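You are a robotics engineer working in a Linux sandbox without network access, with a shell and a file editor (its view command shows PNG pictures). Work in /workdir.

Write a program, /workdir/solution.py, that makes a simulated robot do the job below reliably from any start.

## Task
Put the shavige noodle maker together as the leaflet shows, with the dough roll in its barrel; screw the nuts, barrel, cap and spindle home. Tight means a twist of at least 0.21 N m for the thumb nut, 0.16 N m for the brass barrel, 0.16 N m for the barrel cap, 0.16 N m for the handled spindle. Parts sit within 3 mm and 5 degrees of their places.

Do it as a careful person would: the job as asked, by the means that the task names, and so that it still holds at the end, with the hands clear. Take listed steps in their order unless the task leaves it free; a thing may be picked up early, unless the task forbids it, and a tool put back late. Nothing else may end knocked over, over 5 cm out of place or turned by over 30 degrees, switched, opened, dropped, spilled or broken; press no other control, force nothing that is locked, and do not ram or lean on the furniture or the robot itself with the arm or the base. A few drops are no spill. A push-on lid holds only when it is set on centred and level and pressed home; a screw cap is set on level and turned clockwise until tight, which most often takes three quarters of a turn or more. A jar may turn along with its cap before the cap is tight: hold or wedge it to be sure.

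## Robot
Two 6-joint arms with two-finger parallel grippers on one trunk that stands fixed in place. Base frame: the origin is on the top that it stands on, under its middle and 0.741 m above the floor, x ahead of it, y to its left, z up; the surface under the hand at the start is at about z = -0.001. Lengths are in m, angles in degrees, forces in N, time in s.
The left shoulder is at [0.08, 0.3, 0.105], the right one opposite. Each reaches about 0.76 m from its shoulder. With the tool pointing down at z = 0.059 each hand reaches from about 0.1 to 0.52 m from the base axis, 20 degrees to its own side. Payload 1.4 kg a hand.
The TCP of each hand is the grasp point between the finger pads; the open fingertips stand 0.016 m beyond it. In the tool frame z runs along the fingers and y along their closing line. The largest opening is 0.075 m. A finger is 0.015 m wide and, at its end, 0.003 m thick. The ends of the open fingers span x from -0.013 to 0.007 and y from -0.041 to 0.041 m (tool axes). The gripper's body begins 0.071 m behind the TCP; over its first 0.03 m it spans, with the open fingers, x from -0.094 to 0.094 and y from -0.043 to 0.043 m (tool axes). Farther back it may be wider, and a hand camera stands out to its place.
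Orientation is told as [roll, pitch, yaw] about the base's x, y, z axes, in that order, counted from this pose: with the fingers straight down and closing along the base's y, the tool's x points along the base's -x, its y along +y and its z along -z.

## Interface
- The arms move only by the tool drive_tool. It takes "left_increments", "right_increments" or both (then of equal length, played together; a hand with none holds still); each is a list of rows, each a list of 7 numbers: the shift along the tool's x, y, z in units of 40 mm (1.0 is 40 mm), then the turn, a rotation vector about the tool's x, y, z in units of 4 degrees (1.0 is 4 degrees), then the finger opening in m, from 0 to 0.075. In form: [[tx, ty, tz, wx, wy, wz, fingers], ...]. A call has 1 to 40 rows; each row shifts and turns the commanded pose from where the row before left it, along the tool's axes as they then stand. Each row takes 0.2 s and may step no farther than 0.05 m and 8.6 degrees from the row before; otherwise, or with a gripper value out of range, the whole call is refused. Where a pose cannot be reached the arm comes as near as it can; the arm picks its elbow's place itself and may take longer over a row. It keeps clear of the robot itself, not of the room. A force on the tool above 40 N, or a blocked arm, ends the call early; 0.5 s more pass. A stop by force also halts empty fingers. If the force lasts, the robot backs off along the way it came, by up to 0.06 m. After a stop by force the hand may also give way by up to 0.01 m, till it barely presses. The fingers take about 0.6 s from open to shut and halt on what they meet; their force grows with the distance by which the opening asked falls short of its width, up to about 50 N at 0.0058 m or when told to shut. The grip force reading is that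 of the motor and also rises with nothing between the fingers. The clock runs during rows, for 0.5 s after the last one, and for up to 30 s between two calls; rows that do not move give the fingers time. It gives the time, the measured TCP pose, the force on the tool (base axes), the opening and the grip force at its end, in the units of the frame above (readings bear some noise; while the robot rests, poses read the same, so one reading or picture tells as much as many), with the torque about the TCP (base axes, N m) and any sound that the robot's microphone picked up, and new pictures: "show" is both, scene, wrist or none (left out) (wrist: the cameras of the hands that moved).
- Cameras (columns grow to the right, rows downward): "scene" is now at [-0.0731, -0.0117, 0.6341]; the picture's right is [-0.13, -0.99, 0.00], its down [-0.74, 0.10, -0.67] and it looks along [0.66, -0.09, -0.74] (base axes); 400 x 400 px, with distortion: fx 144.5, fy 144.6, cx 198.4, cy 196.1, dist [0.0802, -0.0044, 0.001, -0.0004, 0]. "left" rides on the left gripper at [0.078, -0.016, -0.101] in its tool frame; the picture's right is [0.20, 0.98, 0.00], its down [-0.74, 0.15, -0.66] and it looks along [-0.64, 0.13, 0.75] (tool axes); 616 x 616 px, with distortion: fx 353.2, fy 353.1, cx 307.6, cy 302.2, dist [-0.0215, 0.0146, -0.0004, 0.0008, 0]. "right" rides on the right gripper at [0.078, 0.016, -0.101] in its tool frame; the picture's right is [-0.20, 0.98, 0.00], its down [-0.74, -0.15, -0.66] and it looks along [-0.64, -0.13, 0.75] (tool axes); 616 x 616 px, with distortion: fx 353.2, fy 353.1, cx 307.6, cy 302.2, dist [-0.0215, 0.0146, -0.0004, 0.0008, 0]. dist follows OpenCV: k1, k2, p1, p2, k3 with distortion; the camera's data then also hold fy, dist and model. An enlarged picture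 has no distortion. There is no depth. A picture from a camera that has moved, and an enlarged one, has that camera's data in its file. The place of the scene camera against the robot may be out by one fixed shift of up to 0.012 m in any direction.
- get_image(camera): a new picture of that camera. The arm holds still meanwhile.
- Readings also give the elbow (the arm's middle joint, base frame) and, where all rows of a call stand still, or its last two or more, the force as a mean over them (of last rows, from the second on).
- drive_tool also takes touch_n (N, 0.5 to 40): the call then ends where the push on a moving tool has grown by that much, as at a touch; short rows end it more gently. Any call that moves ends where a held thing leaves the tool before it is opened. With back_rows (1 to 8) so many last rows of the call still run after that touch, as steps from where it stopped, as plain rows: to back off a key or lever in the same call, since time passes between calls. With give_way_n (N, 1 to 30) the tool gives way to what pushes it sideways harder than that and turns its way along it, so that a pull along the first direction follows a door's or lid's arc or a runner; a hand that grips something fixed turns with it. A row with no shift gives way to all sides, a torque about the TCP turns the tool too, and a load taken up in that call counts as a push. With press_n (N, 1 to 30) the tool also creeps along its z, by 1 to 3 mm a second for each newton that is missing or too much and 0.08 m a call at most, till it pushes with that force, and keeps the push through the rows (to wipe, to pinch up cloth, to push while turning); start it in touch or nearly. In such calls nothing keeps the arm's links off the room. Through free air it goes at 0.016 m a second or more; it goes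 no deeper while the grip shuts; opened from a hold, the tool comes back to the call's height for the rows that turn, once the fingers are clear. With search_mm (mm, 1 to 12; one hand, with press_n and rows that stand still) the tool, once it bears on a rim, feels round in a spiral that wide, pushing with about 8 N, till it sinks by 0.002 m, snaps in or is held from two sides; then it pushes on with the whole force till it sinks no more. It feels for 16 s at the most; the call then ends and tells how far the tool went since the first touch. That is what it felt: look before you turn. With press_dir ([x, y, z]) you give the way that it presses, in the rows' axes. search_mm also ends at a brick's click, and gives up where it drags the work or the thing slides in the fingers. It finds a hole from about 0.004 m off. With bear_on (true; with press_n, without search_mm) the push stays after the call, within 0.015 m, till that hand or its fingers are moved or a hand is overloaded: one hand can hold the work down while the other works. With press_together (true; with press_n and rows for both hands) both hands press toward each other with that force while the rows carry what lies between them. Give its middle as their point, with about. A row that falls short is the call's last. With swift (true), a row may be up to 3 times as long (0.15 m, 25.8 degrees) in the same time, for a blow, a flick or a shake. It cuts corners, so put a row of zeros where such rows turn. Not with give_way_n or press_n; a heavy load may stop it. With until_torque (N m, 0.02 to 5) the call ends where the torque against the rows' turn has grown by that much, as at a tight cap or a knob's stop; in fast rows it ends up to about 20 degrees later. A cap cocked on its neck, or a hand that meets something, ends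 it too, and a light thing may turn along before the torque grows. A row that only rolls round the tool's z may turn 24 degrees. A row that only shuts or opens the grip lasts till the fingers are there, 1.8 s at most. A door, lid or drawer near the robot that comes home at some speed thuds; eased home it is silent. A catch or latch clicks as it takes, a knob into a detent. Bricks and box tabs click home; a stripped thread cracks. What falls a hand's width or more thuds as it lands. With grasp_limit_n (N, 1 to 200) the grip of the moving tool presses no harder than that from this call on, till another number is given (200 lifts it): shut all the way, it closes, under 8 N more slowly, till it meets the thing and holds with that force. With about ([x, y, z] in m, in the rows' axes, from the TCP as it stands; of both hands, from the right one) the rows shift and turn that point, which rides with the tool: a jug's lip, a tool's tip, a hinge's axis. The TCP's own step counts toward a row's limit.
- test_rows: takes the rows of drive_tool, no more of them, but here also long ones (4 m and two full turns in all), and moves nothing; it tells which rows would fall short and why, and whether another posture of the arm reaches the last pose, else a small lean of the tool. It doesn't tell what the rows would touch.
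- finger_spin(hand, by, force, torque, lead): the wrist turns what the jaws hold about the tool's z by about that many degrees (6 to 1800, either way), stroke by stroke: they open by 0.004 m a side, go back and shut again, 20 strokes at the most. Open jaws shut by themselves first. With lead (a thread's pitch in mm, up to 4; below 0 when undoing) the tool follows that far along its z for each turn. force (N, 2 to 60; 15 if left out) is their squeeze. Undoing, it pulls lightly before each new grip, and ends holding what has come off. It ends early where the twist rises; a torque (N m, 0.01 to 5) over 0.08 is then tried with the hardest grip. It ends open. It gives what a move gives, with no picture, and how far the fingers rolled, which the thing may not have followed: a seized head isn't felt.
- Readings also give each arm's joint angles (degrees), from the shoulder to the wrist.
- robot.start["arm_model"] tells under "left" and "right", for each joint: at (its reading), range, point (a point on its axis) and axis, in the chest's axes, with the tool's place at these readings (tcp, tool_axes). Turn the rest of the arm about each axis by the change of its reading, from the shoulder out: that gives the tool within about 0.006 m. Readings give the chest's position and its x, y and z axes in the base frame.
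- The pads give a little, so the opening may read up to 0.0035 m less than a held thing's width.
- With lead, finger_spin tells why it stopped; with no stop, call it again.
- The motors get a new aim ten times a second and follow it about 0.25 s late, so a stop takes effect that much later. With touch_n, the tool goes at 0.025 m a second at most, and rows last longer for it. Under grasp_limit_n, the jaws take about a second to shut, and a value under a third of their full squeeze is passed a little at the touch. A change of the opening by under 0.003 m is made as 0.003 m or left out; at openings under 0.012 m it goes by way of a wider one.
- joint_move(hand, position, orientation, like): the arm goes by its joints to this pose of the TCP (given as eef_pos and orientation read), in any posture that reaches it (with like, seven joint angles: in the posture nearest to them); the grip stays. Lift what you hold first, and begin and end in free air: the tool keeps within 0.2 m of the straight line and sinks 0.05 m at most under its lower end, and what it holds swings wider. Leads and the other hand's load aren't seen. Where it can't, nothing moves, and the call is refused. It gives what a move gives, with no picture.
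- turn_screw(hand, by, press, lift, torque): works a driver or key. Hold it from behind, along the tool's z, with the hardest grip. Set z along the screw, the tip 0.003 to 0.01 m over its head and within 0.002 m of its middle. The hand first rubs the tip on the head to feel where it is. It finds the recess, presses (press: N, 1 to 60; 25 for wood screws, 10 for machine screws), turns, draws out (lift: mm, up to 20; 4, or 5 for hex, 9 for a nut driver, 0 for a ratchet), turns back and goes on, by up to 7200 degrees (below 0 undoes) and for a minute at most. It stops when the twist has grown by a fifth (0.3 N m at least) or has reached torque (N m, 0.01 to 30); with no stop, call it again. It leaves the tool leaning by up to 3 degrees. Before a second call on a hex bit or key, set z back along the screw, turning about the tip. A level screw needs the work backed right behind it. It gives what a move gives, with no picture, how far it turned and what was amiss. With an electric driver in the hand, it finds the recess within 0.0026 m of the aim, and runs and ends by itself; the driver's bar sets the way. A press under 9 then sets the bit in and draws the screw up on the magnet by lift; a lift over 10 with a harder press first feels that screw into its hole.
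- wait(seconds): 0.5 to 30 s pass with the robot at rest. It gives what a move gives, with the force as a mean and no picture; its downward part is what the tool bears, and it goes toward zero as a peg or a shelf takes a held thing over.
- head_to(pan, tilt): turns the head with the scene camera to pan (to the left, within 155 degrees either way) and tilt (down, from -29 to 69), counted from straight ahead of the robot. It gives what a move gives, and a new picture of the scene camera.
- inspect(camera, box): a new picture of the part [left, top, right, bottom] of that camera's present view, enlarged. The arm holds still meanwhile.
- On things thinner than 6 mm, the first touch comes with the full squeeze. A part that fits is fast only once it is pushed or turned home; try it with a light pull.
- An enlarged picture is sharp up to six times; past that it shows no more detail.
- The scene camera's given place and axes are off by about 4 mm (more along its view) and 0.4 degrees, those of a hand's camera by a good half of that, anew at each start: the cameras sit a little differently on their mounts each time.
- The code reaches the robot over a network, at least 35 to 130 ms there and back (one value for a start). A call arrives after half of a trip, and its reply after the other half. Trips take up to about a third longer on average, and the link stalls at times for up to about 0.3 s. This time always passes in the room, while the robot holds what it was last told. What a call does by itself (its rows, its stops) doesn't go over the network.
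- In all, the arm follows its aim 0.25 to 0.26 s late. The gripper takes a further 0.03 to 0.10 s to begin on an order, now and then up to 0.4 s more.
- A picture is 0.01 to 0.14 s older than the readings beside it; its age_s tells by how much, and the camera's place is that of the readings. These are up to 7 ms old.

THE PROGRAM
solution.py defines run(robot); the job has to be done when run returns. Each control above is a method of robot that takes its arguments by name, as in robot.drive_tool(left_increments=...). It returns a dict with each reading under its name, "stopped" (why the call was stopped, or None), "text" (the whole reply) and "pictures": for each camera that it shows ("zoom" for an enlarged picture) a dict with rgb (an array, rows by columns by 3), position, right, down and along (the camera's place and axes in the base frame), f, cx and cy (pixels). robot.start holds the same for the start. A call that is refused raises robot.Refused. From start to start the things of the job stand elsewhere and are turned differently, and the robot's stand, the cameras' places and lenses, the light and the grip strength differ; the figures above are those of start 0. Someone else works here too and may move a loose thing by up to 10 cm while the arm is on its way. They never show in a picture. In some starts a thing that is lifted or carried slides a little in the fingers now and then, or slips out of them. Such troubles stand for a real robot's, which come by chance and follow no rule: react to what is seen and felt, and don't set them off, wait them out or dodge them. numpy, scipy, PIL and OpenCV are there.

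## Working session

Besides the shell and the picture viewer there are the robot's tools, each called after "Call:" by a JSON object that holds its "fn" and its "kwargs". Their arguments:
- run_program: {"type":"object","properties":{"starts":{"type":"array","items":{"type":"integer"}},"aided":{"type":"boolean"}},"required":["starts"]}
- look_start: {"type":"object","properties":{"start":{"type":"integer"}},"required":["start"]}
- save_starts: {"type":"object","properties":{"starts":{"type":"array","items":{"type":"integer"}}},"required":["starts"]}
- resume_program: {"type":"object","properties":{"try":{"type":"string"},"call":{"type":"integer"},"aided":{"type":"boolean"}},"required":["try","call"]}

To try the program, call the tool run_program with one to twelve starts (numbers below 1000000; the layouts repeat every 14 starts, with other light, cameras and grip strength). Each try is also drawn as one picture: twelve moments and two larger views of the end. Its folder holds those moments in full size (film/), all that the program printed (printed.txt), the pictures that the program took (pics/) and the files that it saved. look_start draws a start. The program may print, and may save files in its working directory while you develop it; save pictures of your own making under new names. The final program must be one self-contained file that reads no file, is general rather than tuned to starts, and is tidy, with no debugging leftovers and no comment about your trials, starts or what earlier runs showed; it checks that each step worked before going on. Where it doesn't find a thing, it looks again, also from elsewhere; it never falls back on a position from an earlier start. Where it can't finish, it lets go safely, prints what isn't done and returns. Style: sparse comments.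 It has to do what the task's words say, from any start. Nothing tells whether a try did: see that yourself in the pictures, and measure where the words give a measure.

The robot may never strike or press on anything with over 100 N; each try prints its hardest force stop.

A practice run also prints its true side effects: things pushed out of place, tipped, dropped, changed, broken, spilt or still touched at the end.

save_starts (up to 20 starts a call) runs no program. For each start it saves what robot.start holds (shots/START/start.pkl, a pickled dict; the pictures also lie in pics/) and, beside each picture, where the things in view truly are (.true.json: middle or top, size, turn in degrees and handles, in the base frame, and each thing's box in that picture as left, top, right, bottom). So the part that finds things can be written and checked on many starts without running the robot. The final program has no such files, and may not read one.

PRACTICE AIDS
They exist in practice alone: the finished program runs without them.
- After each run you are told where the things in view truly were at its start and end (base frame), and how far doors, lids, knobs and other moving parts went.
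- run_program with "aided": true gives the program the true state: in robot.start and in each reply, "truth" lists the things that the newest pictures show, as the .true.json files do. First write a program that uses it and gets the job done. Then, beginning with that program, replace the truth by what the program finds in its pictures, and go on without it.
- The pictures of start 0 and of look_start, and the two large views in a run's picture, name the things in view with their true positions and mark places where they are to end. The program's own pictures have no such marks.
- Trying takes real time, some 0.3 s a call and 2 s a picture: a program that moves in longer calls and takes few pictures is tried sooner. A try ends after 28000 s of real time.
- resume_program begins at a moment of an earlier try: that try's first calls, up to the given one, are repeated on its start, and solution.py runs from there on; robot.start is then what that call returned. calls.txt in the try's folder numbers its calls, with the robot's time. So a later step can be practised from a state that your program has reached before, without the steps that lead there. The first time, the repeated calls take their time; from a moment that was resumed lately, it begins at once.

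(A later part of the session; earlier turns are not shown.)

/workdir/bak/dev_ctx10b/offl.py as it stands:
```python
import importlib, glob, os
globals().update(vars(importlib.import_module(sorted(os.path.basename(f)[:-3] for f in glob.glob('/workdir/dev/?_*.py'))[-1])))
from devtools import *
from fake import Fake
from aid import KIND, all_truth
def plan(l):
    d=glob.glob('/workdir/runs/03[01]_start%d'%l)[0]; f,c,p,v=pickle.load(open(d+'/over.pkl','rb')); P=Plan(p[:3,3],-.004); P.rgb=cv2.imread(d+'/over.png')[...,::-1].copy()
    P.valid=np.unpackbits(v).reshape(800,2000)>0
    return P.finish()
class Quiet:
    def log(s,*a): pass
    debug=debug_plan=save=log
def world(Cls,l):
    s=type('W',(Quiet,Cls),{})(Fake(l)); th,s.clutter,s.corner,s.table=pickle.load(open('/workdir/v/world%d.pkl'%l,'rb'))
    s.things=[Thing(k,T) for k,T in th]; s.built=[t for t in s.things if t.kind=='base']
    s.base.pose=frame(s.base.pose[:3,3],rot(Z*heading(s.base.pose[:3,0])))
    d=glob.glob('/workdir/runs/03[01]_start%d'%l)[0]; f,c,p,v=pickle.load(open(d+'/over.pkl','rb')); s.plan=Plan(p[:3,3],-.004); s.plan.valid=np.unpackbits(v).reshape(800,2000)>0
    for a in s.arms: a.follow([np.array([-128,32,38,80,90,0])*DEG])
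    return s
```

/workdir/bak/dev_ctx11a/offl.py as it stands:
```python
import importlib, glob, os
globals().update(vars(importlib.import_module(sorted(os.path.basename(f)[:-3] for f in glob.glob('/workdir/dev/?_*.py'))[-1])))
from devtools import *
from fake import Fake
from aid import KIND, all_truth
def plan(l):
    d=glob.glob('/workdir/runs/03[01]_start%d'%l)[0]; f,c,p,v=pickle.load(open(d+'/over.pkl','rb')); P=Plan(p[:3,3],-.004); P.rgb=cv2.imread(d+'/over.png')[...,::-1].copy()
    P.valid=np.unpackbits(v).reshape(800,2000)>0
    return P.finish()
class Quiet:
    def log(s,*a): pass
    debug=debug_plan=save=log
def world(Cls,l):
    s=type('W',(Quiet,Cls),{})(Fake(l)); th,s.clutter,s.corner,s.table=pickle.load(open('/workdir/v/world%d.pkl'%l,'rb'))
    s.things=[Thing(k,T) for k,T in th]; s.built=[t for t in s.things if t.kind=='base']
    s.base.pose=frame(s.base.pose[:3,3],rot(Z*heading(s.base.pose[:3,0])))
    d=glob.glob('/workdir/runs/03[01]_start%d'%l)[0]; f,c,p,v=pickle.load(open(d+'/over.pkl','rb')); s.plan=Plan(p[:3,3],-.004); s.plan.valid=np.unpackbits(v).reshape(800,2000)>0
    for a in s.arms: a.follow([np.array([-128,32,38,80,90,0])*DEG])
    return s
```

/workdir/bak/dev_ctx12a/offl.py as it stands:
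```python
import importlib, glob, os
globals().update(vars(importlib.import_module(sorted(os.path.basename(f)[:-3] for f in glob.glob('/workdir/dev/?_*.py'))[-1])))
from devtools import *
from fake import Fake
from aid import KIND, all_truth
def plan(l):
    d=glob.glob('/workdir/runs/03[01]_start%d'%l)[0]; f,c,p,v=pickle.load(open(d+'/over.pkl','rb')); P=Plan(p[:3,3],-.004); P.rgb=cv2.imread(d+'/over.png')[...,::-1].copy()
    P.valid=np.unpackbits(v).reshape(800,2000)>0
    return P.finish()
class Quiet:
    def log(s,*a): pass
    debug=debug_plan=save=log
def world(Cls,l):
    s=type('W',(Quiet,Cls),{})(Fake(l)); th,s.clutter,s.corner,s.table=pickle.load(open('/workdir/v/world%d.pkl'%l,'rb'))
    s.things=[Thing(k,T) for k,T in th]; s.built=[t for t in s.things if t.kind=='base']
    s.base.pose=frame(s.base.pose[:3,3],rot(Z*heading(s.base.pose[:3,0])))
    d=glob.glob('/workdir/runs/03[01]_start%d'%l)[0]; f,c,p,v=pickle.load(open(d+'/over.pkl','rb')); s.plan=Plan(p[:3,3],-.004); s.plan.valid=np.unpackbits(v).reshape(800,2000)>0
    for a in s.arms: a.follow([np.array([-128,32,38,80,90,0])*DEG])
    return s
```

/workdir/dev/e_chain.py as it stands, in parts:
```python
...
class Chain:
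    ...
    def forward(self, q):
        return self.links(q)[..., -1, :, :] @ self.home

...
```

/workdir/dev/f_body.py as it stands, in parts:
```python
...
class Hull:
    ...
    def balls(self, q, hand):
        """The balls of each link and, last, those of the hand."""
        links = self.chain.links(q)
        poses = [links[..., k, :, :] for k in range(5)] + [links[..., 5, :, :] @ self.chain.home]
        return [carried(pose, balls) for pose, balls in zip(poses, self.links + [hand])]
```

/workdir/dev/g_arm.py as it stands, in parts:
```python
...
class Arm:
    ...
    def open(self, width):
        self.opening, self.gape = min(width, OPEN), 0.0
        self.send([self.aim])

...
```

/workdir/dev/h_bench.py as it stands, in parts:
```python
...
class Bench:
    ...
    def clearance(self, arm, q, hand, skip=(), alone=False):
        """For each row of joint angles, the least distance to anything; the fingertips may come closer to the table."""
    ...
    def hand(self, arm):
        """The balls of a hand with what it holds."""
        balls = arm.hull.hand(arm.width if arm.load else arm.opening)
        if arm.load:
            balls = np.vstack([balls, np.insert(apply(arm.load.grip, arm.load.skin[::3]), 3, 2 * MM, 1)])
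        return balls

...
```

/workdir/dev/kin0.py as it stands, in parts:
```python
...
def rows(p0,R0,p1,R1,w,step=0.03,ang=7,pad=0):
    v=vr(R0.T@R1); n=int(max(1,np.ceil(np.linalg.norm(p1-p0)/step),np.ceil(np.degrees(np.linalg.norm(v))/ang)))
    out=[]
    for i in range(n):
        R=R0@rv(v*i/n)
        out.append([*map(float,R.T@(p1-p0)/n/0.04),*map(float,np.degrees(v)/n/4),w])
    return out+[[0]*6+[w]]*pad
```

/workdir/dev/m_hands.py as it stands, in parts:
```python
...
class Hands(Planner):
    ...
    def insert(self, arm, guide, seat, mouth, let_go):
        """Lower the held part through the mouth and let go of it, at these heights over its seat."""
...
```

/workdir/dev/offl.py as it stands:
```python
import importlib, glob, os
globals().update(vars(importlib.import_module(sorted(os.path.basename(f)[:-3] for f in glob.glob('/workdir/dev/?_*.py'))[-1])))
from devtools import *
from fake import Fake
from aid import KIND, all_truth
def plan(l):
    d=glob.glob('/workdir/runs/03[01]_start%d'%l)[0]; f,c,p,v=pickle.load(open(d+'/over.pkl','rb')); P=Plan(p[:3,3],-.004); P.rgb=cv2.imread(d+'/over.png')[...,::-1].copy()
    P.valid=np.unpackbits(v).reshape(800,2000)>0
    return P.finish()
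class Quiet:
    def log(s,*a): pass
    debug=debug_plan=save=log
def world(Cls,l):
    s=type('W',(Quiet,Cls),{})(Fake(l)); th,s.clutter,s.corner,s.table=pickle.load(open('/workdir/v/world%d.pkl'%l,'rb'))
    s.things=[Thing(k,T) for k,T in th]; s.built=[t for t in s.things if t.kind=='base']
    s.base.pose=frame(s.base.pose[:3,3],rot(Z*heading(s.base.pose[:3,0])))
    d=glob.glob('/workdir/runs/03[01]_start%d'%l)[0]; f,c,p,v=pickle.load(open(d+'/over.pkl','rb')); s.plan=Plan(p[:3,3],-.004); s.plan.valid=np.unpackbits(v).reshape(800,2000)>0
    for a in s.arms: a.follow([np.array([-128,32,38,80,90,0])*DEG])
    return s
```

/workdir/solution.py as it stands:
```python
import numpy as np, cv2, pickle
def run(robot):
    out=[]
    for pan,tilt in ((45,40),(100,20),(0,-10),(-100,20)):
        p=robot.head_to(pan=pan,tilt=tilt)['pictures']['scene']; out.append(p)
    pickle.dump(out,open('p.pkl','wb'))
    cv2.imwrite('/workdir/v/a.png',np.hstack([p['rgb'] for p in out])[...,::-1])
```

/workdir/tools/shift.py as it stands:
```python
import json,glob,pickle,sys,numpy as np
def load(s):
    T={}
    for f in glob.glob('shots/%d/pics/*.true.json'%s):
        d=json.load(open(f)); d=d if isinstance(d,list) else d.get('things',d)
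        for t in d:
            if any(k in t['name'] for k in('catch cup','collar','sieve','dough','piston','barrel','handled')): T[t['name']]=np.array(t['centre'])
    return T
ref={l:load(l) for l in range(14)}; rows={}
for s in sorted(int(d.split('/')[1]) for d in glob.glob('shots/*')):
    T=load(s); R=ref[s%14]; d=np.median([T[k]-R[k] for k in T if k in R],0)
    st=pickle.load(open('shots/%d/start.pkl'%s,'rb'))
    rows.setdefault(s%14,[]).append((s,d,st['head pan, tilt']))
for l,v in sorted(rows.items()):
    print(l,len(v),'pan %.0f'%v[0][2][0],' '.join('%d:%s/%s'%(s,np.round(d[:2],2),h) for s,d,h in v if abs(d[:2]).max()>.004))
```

View /workdir/v/a.png

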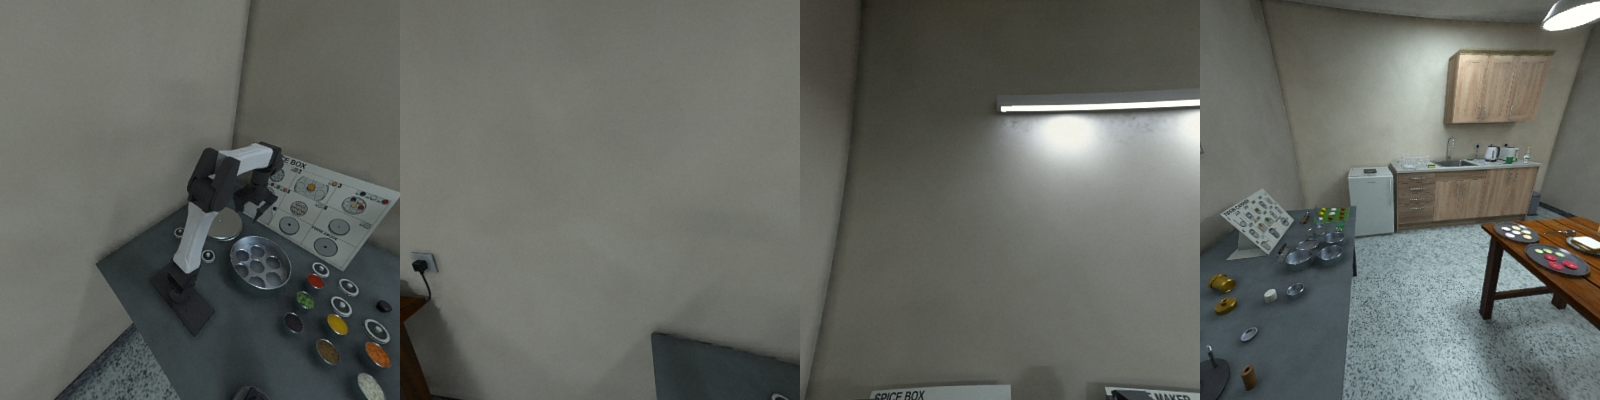

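```bash
cd /workdir && cp tools/sol_dev.py solution.py && python - <<'E'
import pickle,cv2,numpy as np,sys
p=pickle.load(open('runs/060_start68/p.pkl','rb'))[0]
def ray(u):
    x=cv2.undistortPoints(np.array([[u]],float),np.array([[p['f'],0,p['cx']],[0,p['f'],p['cy']],[0,0,1]]),np.array(p['dist']))[0,0]
    return np.array(p['right'])*x[0]+np.array(p['down'])*x[1]+p['along']
for u,z in (((96,264),-.009),((185,206),-.009),((60,395),-.75),((135,325),-.75)):
    r=ray(u); print(p['position']+r*(z-p['position'][2])/r[2])
sys.path.insert(0,'dev')
from offl import *
s=world(Job,12); a=s.arms[0]
def ext(q):
    B=np.concatenate(a.hull.balls(np.array(q)*DEG,a.hull.hand(OPEN))); return (B[:,1]+B[:,3]).max()
print(ext([-57,-.5,70,83.5,68.5,-7.4]),ext([-69,-1,57,90,54,-7]))
for q in ([-128,32,38,80,90,0],[-143,32,38,80,90,0],[-90,8,66,76,90,0],[-90,-5,79,70,90,0],[-90,-20,80,80,90,0],[-90,-30,60,80,90,0],[-90,-35,55,80,90,0],[-90,-25,100,80,90,0],[-90,-45,70,80,90,0],[-90,-20,20,0,90,0],[-90,-25,30,60,90,0],[-90,-20,25,80,90,0],[-90,-15,15,80,90,0]):
    L=a.hull.balls(np.array(q)*DEG,a.hull.hand(OPEN)); B=np.concatenate(L)
    print(q,'ymax %.3f ymin %.3f'%(ext(q),(B[:,1]-B[:,3]).min()),a.chain.forward(np.array(q)*DEG)[:3,3],s.clearance(a,np.array([q])*DEG,a.hull.hand(OPEN)))
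E
```

```text
[-0.07936644  0.61213114 -0.009     ]
[ 0.35824679  0.61310214 -0.009     ]
[-0.45265077  0.65807328 -0.75      ]
[-0.06449888  0.64762712 -0.75      ]
0.6211475796728362 0.6193160015503004
[-128, 32, 38, 80, 90, 0] ymax 0.744 ymin 0.258 [-0.22  0.66  0.24] [0.03]
[-143, 32, 38, 80, 90, 0] ymax 0.663 ymin 0.258 [-0.3   0.57  0.24] [0.03]
[-90, 8, 66, 76, 90, 0] ymax 0.716 ymin 0.258 [0.06 0.66 0.26] [0.03]
[-90, -5, 79, 70, 90, 0] ymax 0.667 ymin 0.235 [0.06 0.62 0.27] [0.03]
[-90, -20, 80, 80, 90, 0] ymax 0.572 ymin 0.154 [0.06 0.53 0.32] [0.03]
[-90, -30, 60, 80, 90, 0] ymax 0.487 ymin 0.090 [0.06 0.47 0.45] [0.03]
[-90, -35, 55, 80, 90, 0] ymax 0.443 ymin 0.066 [0.06 0.43 0.49] [0.03]
[-90, -25, 100, 80, 90, 0] ymax 0.567 ymin 0.147 [0.06 0.49 0.23] [0.03]
[-90, -45, 70, 80, 90, 0] ymax 0.421 ymin 0.033 [0.06 0.4  0.43] [0.02]
[-90, -20, 20, 0, 90, 0] ymax 0.372 ymin 0.057 [0.06 0.21 0.84] [0.03]
[-90, -25, 30, 60, 90, 0] ymax 0.424 ymin 0.103 [0.06 0.41 0.66] [0.03]
[-90, -20, 25, 80, 90, 0] ymax 0.452 ymin 0.124 [0.06 0.43 0.58] [0.03]
[-90, -15, 15, 80, 90, 0] ymax 0.454 ymin 0.146 [0.06 0.44 0.6 ] [0.03]
```

```bash
cd /workdir && cat >> tools/shift.py <<'E'
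base={l:[T for k,T in pickle.load(open('v/world%d.pkl'%l,'rb'))[0] if k=='base'][0][1,3] for l in range(14)}
top={l:max(T[1,3] for k,T in pickle.load(open('v/world%d.pkl'%l,'rb'))[0] if k!='plate') for l in range(14)}
G={}
for l,v in rows.items():
    for s,d,h in v:
        p=pickle.load(open('shots/%d/start.pkl'%s,'rb'))['pictures']['scene']; e,a=np.array(p['position']),np.array(p['along'])
        G.setdefault((round(base[l]+d[1],2),l,round(top[l]+d[1],1)),[]).append((e-a*e[2]/a[2])[1])
for k,v in sorted(G.items()): print(*k,np.round([min(v),max(v)],2))
E
python tools/shift.py | tail -n +15; sed -n 25,159p dev/j_find.py
```

```text
-0.54 12 -0.2 [-0.55 -0.32]
-0.34 5 -0.0 [-0.35 -0.24]
-0.34 6 -0.1 [-0.3 -0.3]
-0.33 10 -0.0 [-0.38 -0.28]
-0.3 1 0.0 [-0.33 -0.19]
-0.26 2 0.1 [-0.31 -0.17]
-0.25 4 0.1 [-0.23 -0.16]
-0.24 11 0.1 [-0.23 -0.16]
-0.24 12 0.1 [-0.3  -0.29]
-0.23 10 0.1 [-0.21 -0.21]
-0.14 12 0.2 [-0.2  -0.11]
-0.1 3 0.2 [-0.13 -0.09]
-0.09 9 0.2 [-0.18 -0.1 ]
-0.08 8 0.3 [-0.07 -0.04]
-0.05 0 0.3 [-0.09 -0.03]
-0.04 6 0.2 [-0.06 -0.01]
-0.03 7 0.3 [-0.11 -0.05]
-0.02 13 0.4 [0.01 0.05]
class Plan(View):
    """Pictures taken from one place, redrawn as if the camera looked straight down, a millimetre to the pixel."""

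    CORNER = np.array([-0.03, -1.0])
    SIZE = (800, 2000)

    def __init__(self, eye, table):
        self.table, self.pose = table, frame(eye, np.array([Y, X, -Z]).T)
        self.f, self.centre = (eye[2] - table) / MM, (eye[:2] - self.CORNER)[::-1] / MM
        self.wipe()

    def wipe(self):
        self.rgb, self.fresh = np.zeros(self.SIZE + (3,), np.uint8), np.ones(self.SIZE, bool)
        self.valid, self.own = np.zeros((2,) + self.SIZE, bool)
        return self

    def paste(self, view, clear):
        square = np.float32([(0, 0), (1, 0), (1, 1), (0, 1)]) * 20 + len(view.rgb) / 2
        warp = cv2.getPerspectiveTransform(square, np.float32(self.project(view.on_plane(square, self.table))))
        inside = cv2.warpPerspective(np.full(view.rgb.shape[:2], 255, np.uint8), warp, self.SIZE[::-1]) == 255
        new = inside & clear & ~self.valid
        ahead = self.on_plane(np.argwhere(new)[:, ::-1], self.table) - view.pose[:3, 3]
        new[new] = ahead @ view.pose[:3, 2] > 0
        self.rgb[new], self.valid[new] = cv2.warpPerspective(view.rgb, warp, self.SIZE[::-1])[new], True

    def finish(self):
        """Sort the pixels by how they differ from the bare table around them."""
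        View.__init__(self, self.rgb, self.f, self.centre, self.pose, valid=ndimage.binary_erosion(self.valid, None, 3))
        tones = cv2.transform(np.log(cv2.GaussianBlur(np.float32(self.rgb), (0, 0), 1.0) + 6),
                              np.array([(1 / 3, 1 / 3, 1 / 3), (1, 0, -1), (0.5, -1, 0.5)]))
        tones -= np.median(tones[::4, ::4][self.valid[::4, ::4]], 0)
        for blur, limit in ((20, 0.4), (8, 0.2)):
            bare = np.float32(self.valid & (abs(tones) < (limit, 0.15, 0.08)).all(2))[::4, ::4]
            ground = cv2.GaussianBlur(tones[::4, ::4] * bare[..., None], (0, 0), blur)
            tones -= cv2.resize(ground / (cv2.GaussianBlur(bare, (0, 0), blur)[..., None] + 0.02), self.SIZE[::-1])
        light, warmth, tint = np.moveaxis(tones * self.valid[..., None], 2, 0)
        self.colours = {"warm": warmth > 0.42, "blue": warmth < -0.14, "grey": (warmth < 0.42) & (abs(tint) < 0.25),
                        "pale": (light > 0.12) & (warmth < 0.42) & (abs(tint) < 0.25)}
        self.covered = (light > 0.25) | (light < -0.8) | (abs(warmth) > 0.25) | (abs(tint) > 0.2)
        self.rims = cv2.morphologyEx(np.uint8(self.covered | (light > 0.16)), cv2.MORPH_CLOSE, np.ones((5, 5))) > 0
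        solid = cv2.dilate(np.uint8(self.rims), np.ones((4, 4)))[::4, ::4]
        solid = np.uint8(ndimage.binary_fill_holes(np.pad(solid, ((0, 40), (0, 0)), "edge")))
        core = cv2.morphologyEx(solid, cv2.MORPH_OPEN, np.ones((33, 33)))
        self.core, self.large = (cv2.resize(mask[:-40], self.SIZE[::-1]) > 0
                                 for mask in (core, cv2.dilate(core, np.ones((15, 15))) & solid))
        return self

    def at(self, mask, points):
        u, v = np.moveaxis(np.round(self.project(points)).astype(int), -1, 0)
        return mask[np.clip(v, 0, self.SIZE[0] - 1), np.clip(u, 0, self.SIZE[1] - 1)]

    def where(self, test, height=0):
        """The pixels whose rays, at that height over the table, pass a test."""
        points = self.on_plane(np.mgrid[2:self.SIZE[1]:4, 2:self.SIZE[0]:4].T, self.table + height)
        return cv2.resize(255 * np.uint8(test(points.reshape(-1, 3))).reshape(len(points), -1), self.SIZE[::-1]) == 255

    def mark_fresh(self, first):
        """Mark where a part may have come to lie since the first overview."""
        if self.pose is first.pose:
            change = np.subtract(*(np.log(cv2.GaussianBlur(np.float32(p.rgb), (0, 0), 1.5) + 6) for p in (self, first)))
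            change -= np.median(change[::4, ::4][(self.valid & first.valid)[::4, ::4]], 0)
            self.fresh = cv2.morphologyEx(np.uint8(abs(change).max(2) > 0.09), cv2.MORPH_CLOSE, np.ones((11, 11))) > 0
            self.fresh |= first.own
        else:
            for height in (0, 0.012, 0.025):
                self.fresh &= self.where(lambda points: first.at(first.own | ~first.rims, points), height)

    def silhouette(self, things, margin):
        mask = np.zeros(self.SIZE, np.uint8)
        for thing in things:
            thickness = 2 * margin + 16 * (thing.kind == "plate")
            for hull in HULLS[thing.kind]:
                rim = cv2.convexHull(np.int32(self.project(apply(thing.pose, hull)) + 0.5))
                cv2.polylines(cv2.fillConvexPoly(mask, rim, 1), [rim], True, 1, thickness)
        return mask > 0

    def sweep(self, solids, pose, shifts):
        """How well the outline of a body lies on edges, for each of the level shifts."""
        bare = copy.copy(self)
        bare.valid = np.broadcast_to(True, self.SIZE)
        line, maps = Outline(solids, shifted(pose, shifts.mean(0)), bare), self.edge_maps(3)
        steps, score = np.float32(shifts - shifts.mean(0))[:, :2].T, np.zeros(len(shifts))
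        for points, keep in ((30, len(shifts)), (200, len(shifts) // 20 + 20)):
            pick, best = slice(None, None, len(line.weights) // points + 1), np.argsort(-score)[:keep]
            where = np.float32(line.flow[pick, :, :2]) @ steps[:, best] + np.float32(line.pixels[pick, :, None])
            u, v = np.moveaxis(np.int32(where / 3 + 1.5), 1, 0)
            hits = maps.take((line.bins[pick, None] * maps.shape[1] + v) * maps.shape[2] + u, mode="clip")
            score[:] = 0
            score[best] = line.weights[pick] @ hits / (line.weights[pick].sum() + 0.1)
        return score

    def candidates(self, kind, known, tumbled):
        """Fits of that kind of thing wherever its colour shows, the best first."""
        colour, solids, eye = LOOKS[kind][1], SHAPES[kind], self.pose[:3, 3]
        supports = FLAT + ("base",) * tumbled
        free = self.valid & ~self.large & ~self.silhouette([t for t in known if t.kind not in supports], 2)
        mask, showing = self.colours[colour] & free, self.covered | self.colours["pale"]
        stray = showing & free & ~self.silhouette(known, 3)
        tinted, anything = (np.where(free, np.float32(m), 0.6) for m in (mask, showing))
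        body, skin = (p[::len(p) // 60 + 1] for p in (solids[0].skin(6 * MM), SKINS[kind]))

        def likeness(pose, shifts=np.zeros(3)):
            a, b, c = (self.at(m, apply(pose, p) + shifts[..., None, :]).mean(-1)
                       for m, p in ((tinted, body), (anything, skin), (self.fresh, skin)))
            return (np.minimum(1, a / 0.55) * (np.minimum(1, b / 0.85) ** 2 if colour == "warm" else 1)
                    * np.interp(c, (0.25, 0.6), (STALE, 1)))

        spots, starts = 3 * np.argwhere(ndimage.binary_dilation(mask[::3, ::3], None, 7 if kind in PERIODS else 2)), []
        for tilt in (0,) + TILTS.get(kind, ())[:9 if tumbled else kind in ("barrel", "spindle")]:
            for yaw in headings(kind, tilt, 8):
                rest = shifted(resting(kind, tilt, yaw), Z * self.table)
                middle = apply(rest, skin.mean(0))
                shifts = self.on_plane(spots[:, ::-1], middle[2]) - middle
                tiles = spots // (400 if kind == "base" else 200 if tilt or kind in PERIODS else 100) @ [1, 8]
                for group in (shifts[tiles == tile] for tile in np.unique(tiles)):
                    score = self.sweep(solids, rest, group)
                    score[score > 0] *= likeness(rest, group[score > 0])
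                    for _ in range(3):
                        starts.append((score.max(), shifted(rest, group[score.argmax()])))
                        score[norm(group - group[score.argmax()], axis=1) < 0.012] = 0
        fits = []
        for _, start in sorted(starts, key=lambda s: -s[0])[:60]:
            thing = Thing(kind, start)
            if len(fits) > 24 or any(norm(gap(start, f.pose) / TWIST) < 9 for f in fits):
                continue
            view = self.behind([(t.solids, t.pose) for t in known if t.kind not in FLAT and in_line(eye, t, thing)])
            turn = 6 * (kind in PERIODS or abs(start[2, 2]) < 0.9)
            prior = spread(9 if kind == "base" else (4, 4, 2), (1.5, 1.5, turn))
            fit = Fit(solids, start, prior, [view], (3, 2, 1.4, 0.8))
            thing.pose = fit.pose
            rim = self.silhouette([thing], 4) & ~self.silhouette([thing], 2)
            fit.score *= likeness(fit.pose) * min(1, fit.seen / 0.6) * min(1, 1.2 - stray[rim].sum() / (rim.sum() + 1))
            fit.score *= 1 if start[2, 2] > 0.9 else 0.95
            fits.append(fit)
        return sorted(fits, key=lambda fit: -fit.score)
```

```bash
cd /workdir; ls; wc -l dev/?_*.py
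```

```text
bak
built.py
dev
exp.json
inject.json
pics
runs
shots
solution.py
start0
tools
v
    87 dev/a_geom.py
   141 dev/b_solids.py
    41 dev/c_shapes.py
   195 dev/d_vision.py
    76 dev/e_chain.py
    73 dev/f_body.py
   175 dev/g_arm.py
   197 dev/h_bench.py
   118 dev/i_sight.py
   159 dev/j_find.py
   173 dev/k_survey.py
   136 dev/l_plan.py
   264 dev/m_hands.py
   204 dev/n_screw.py
   195 dev/o_job.py
  2234 total
```

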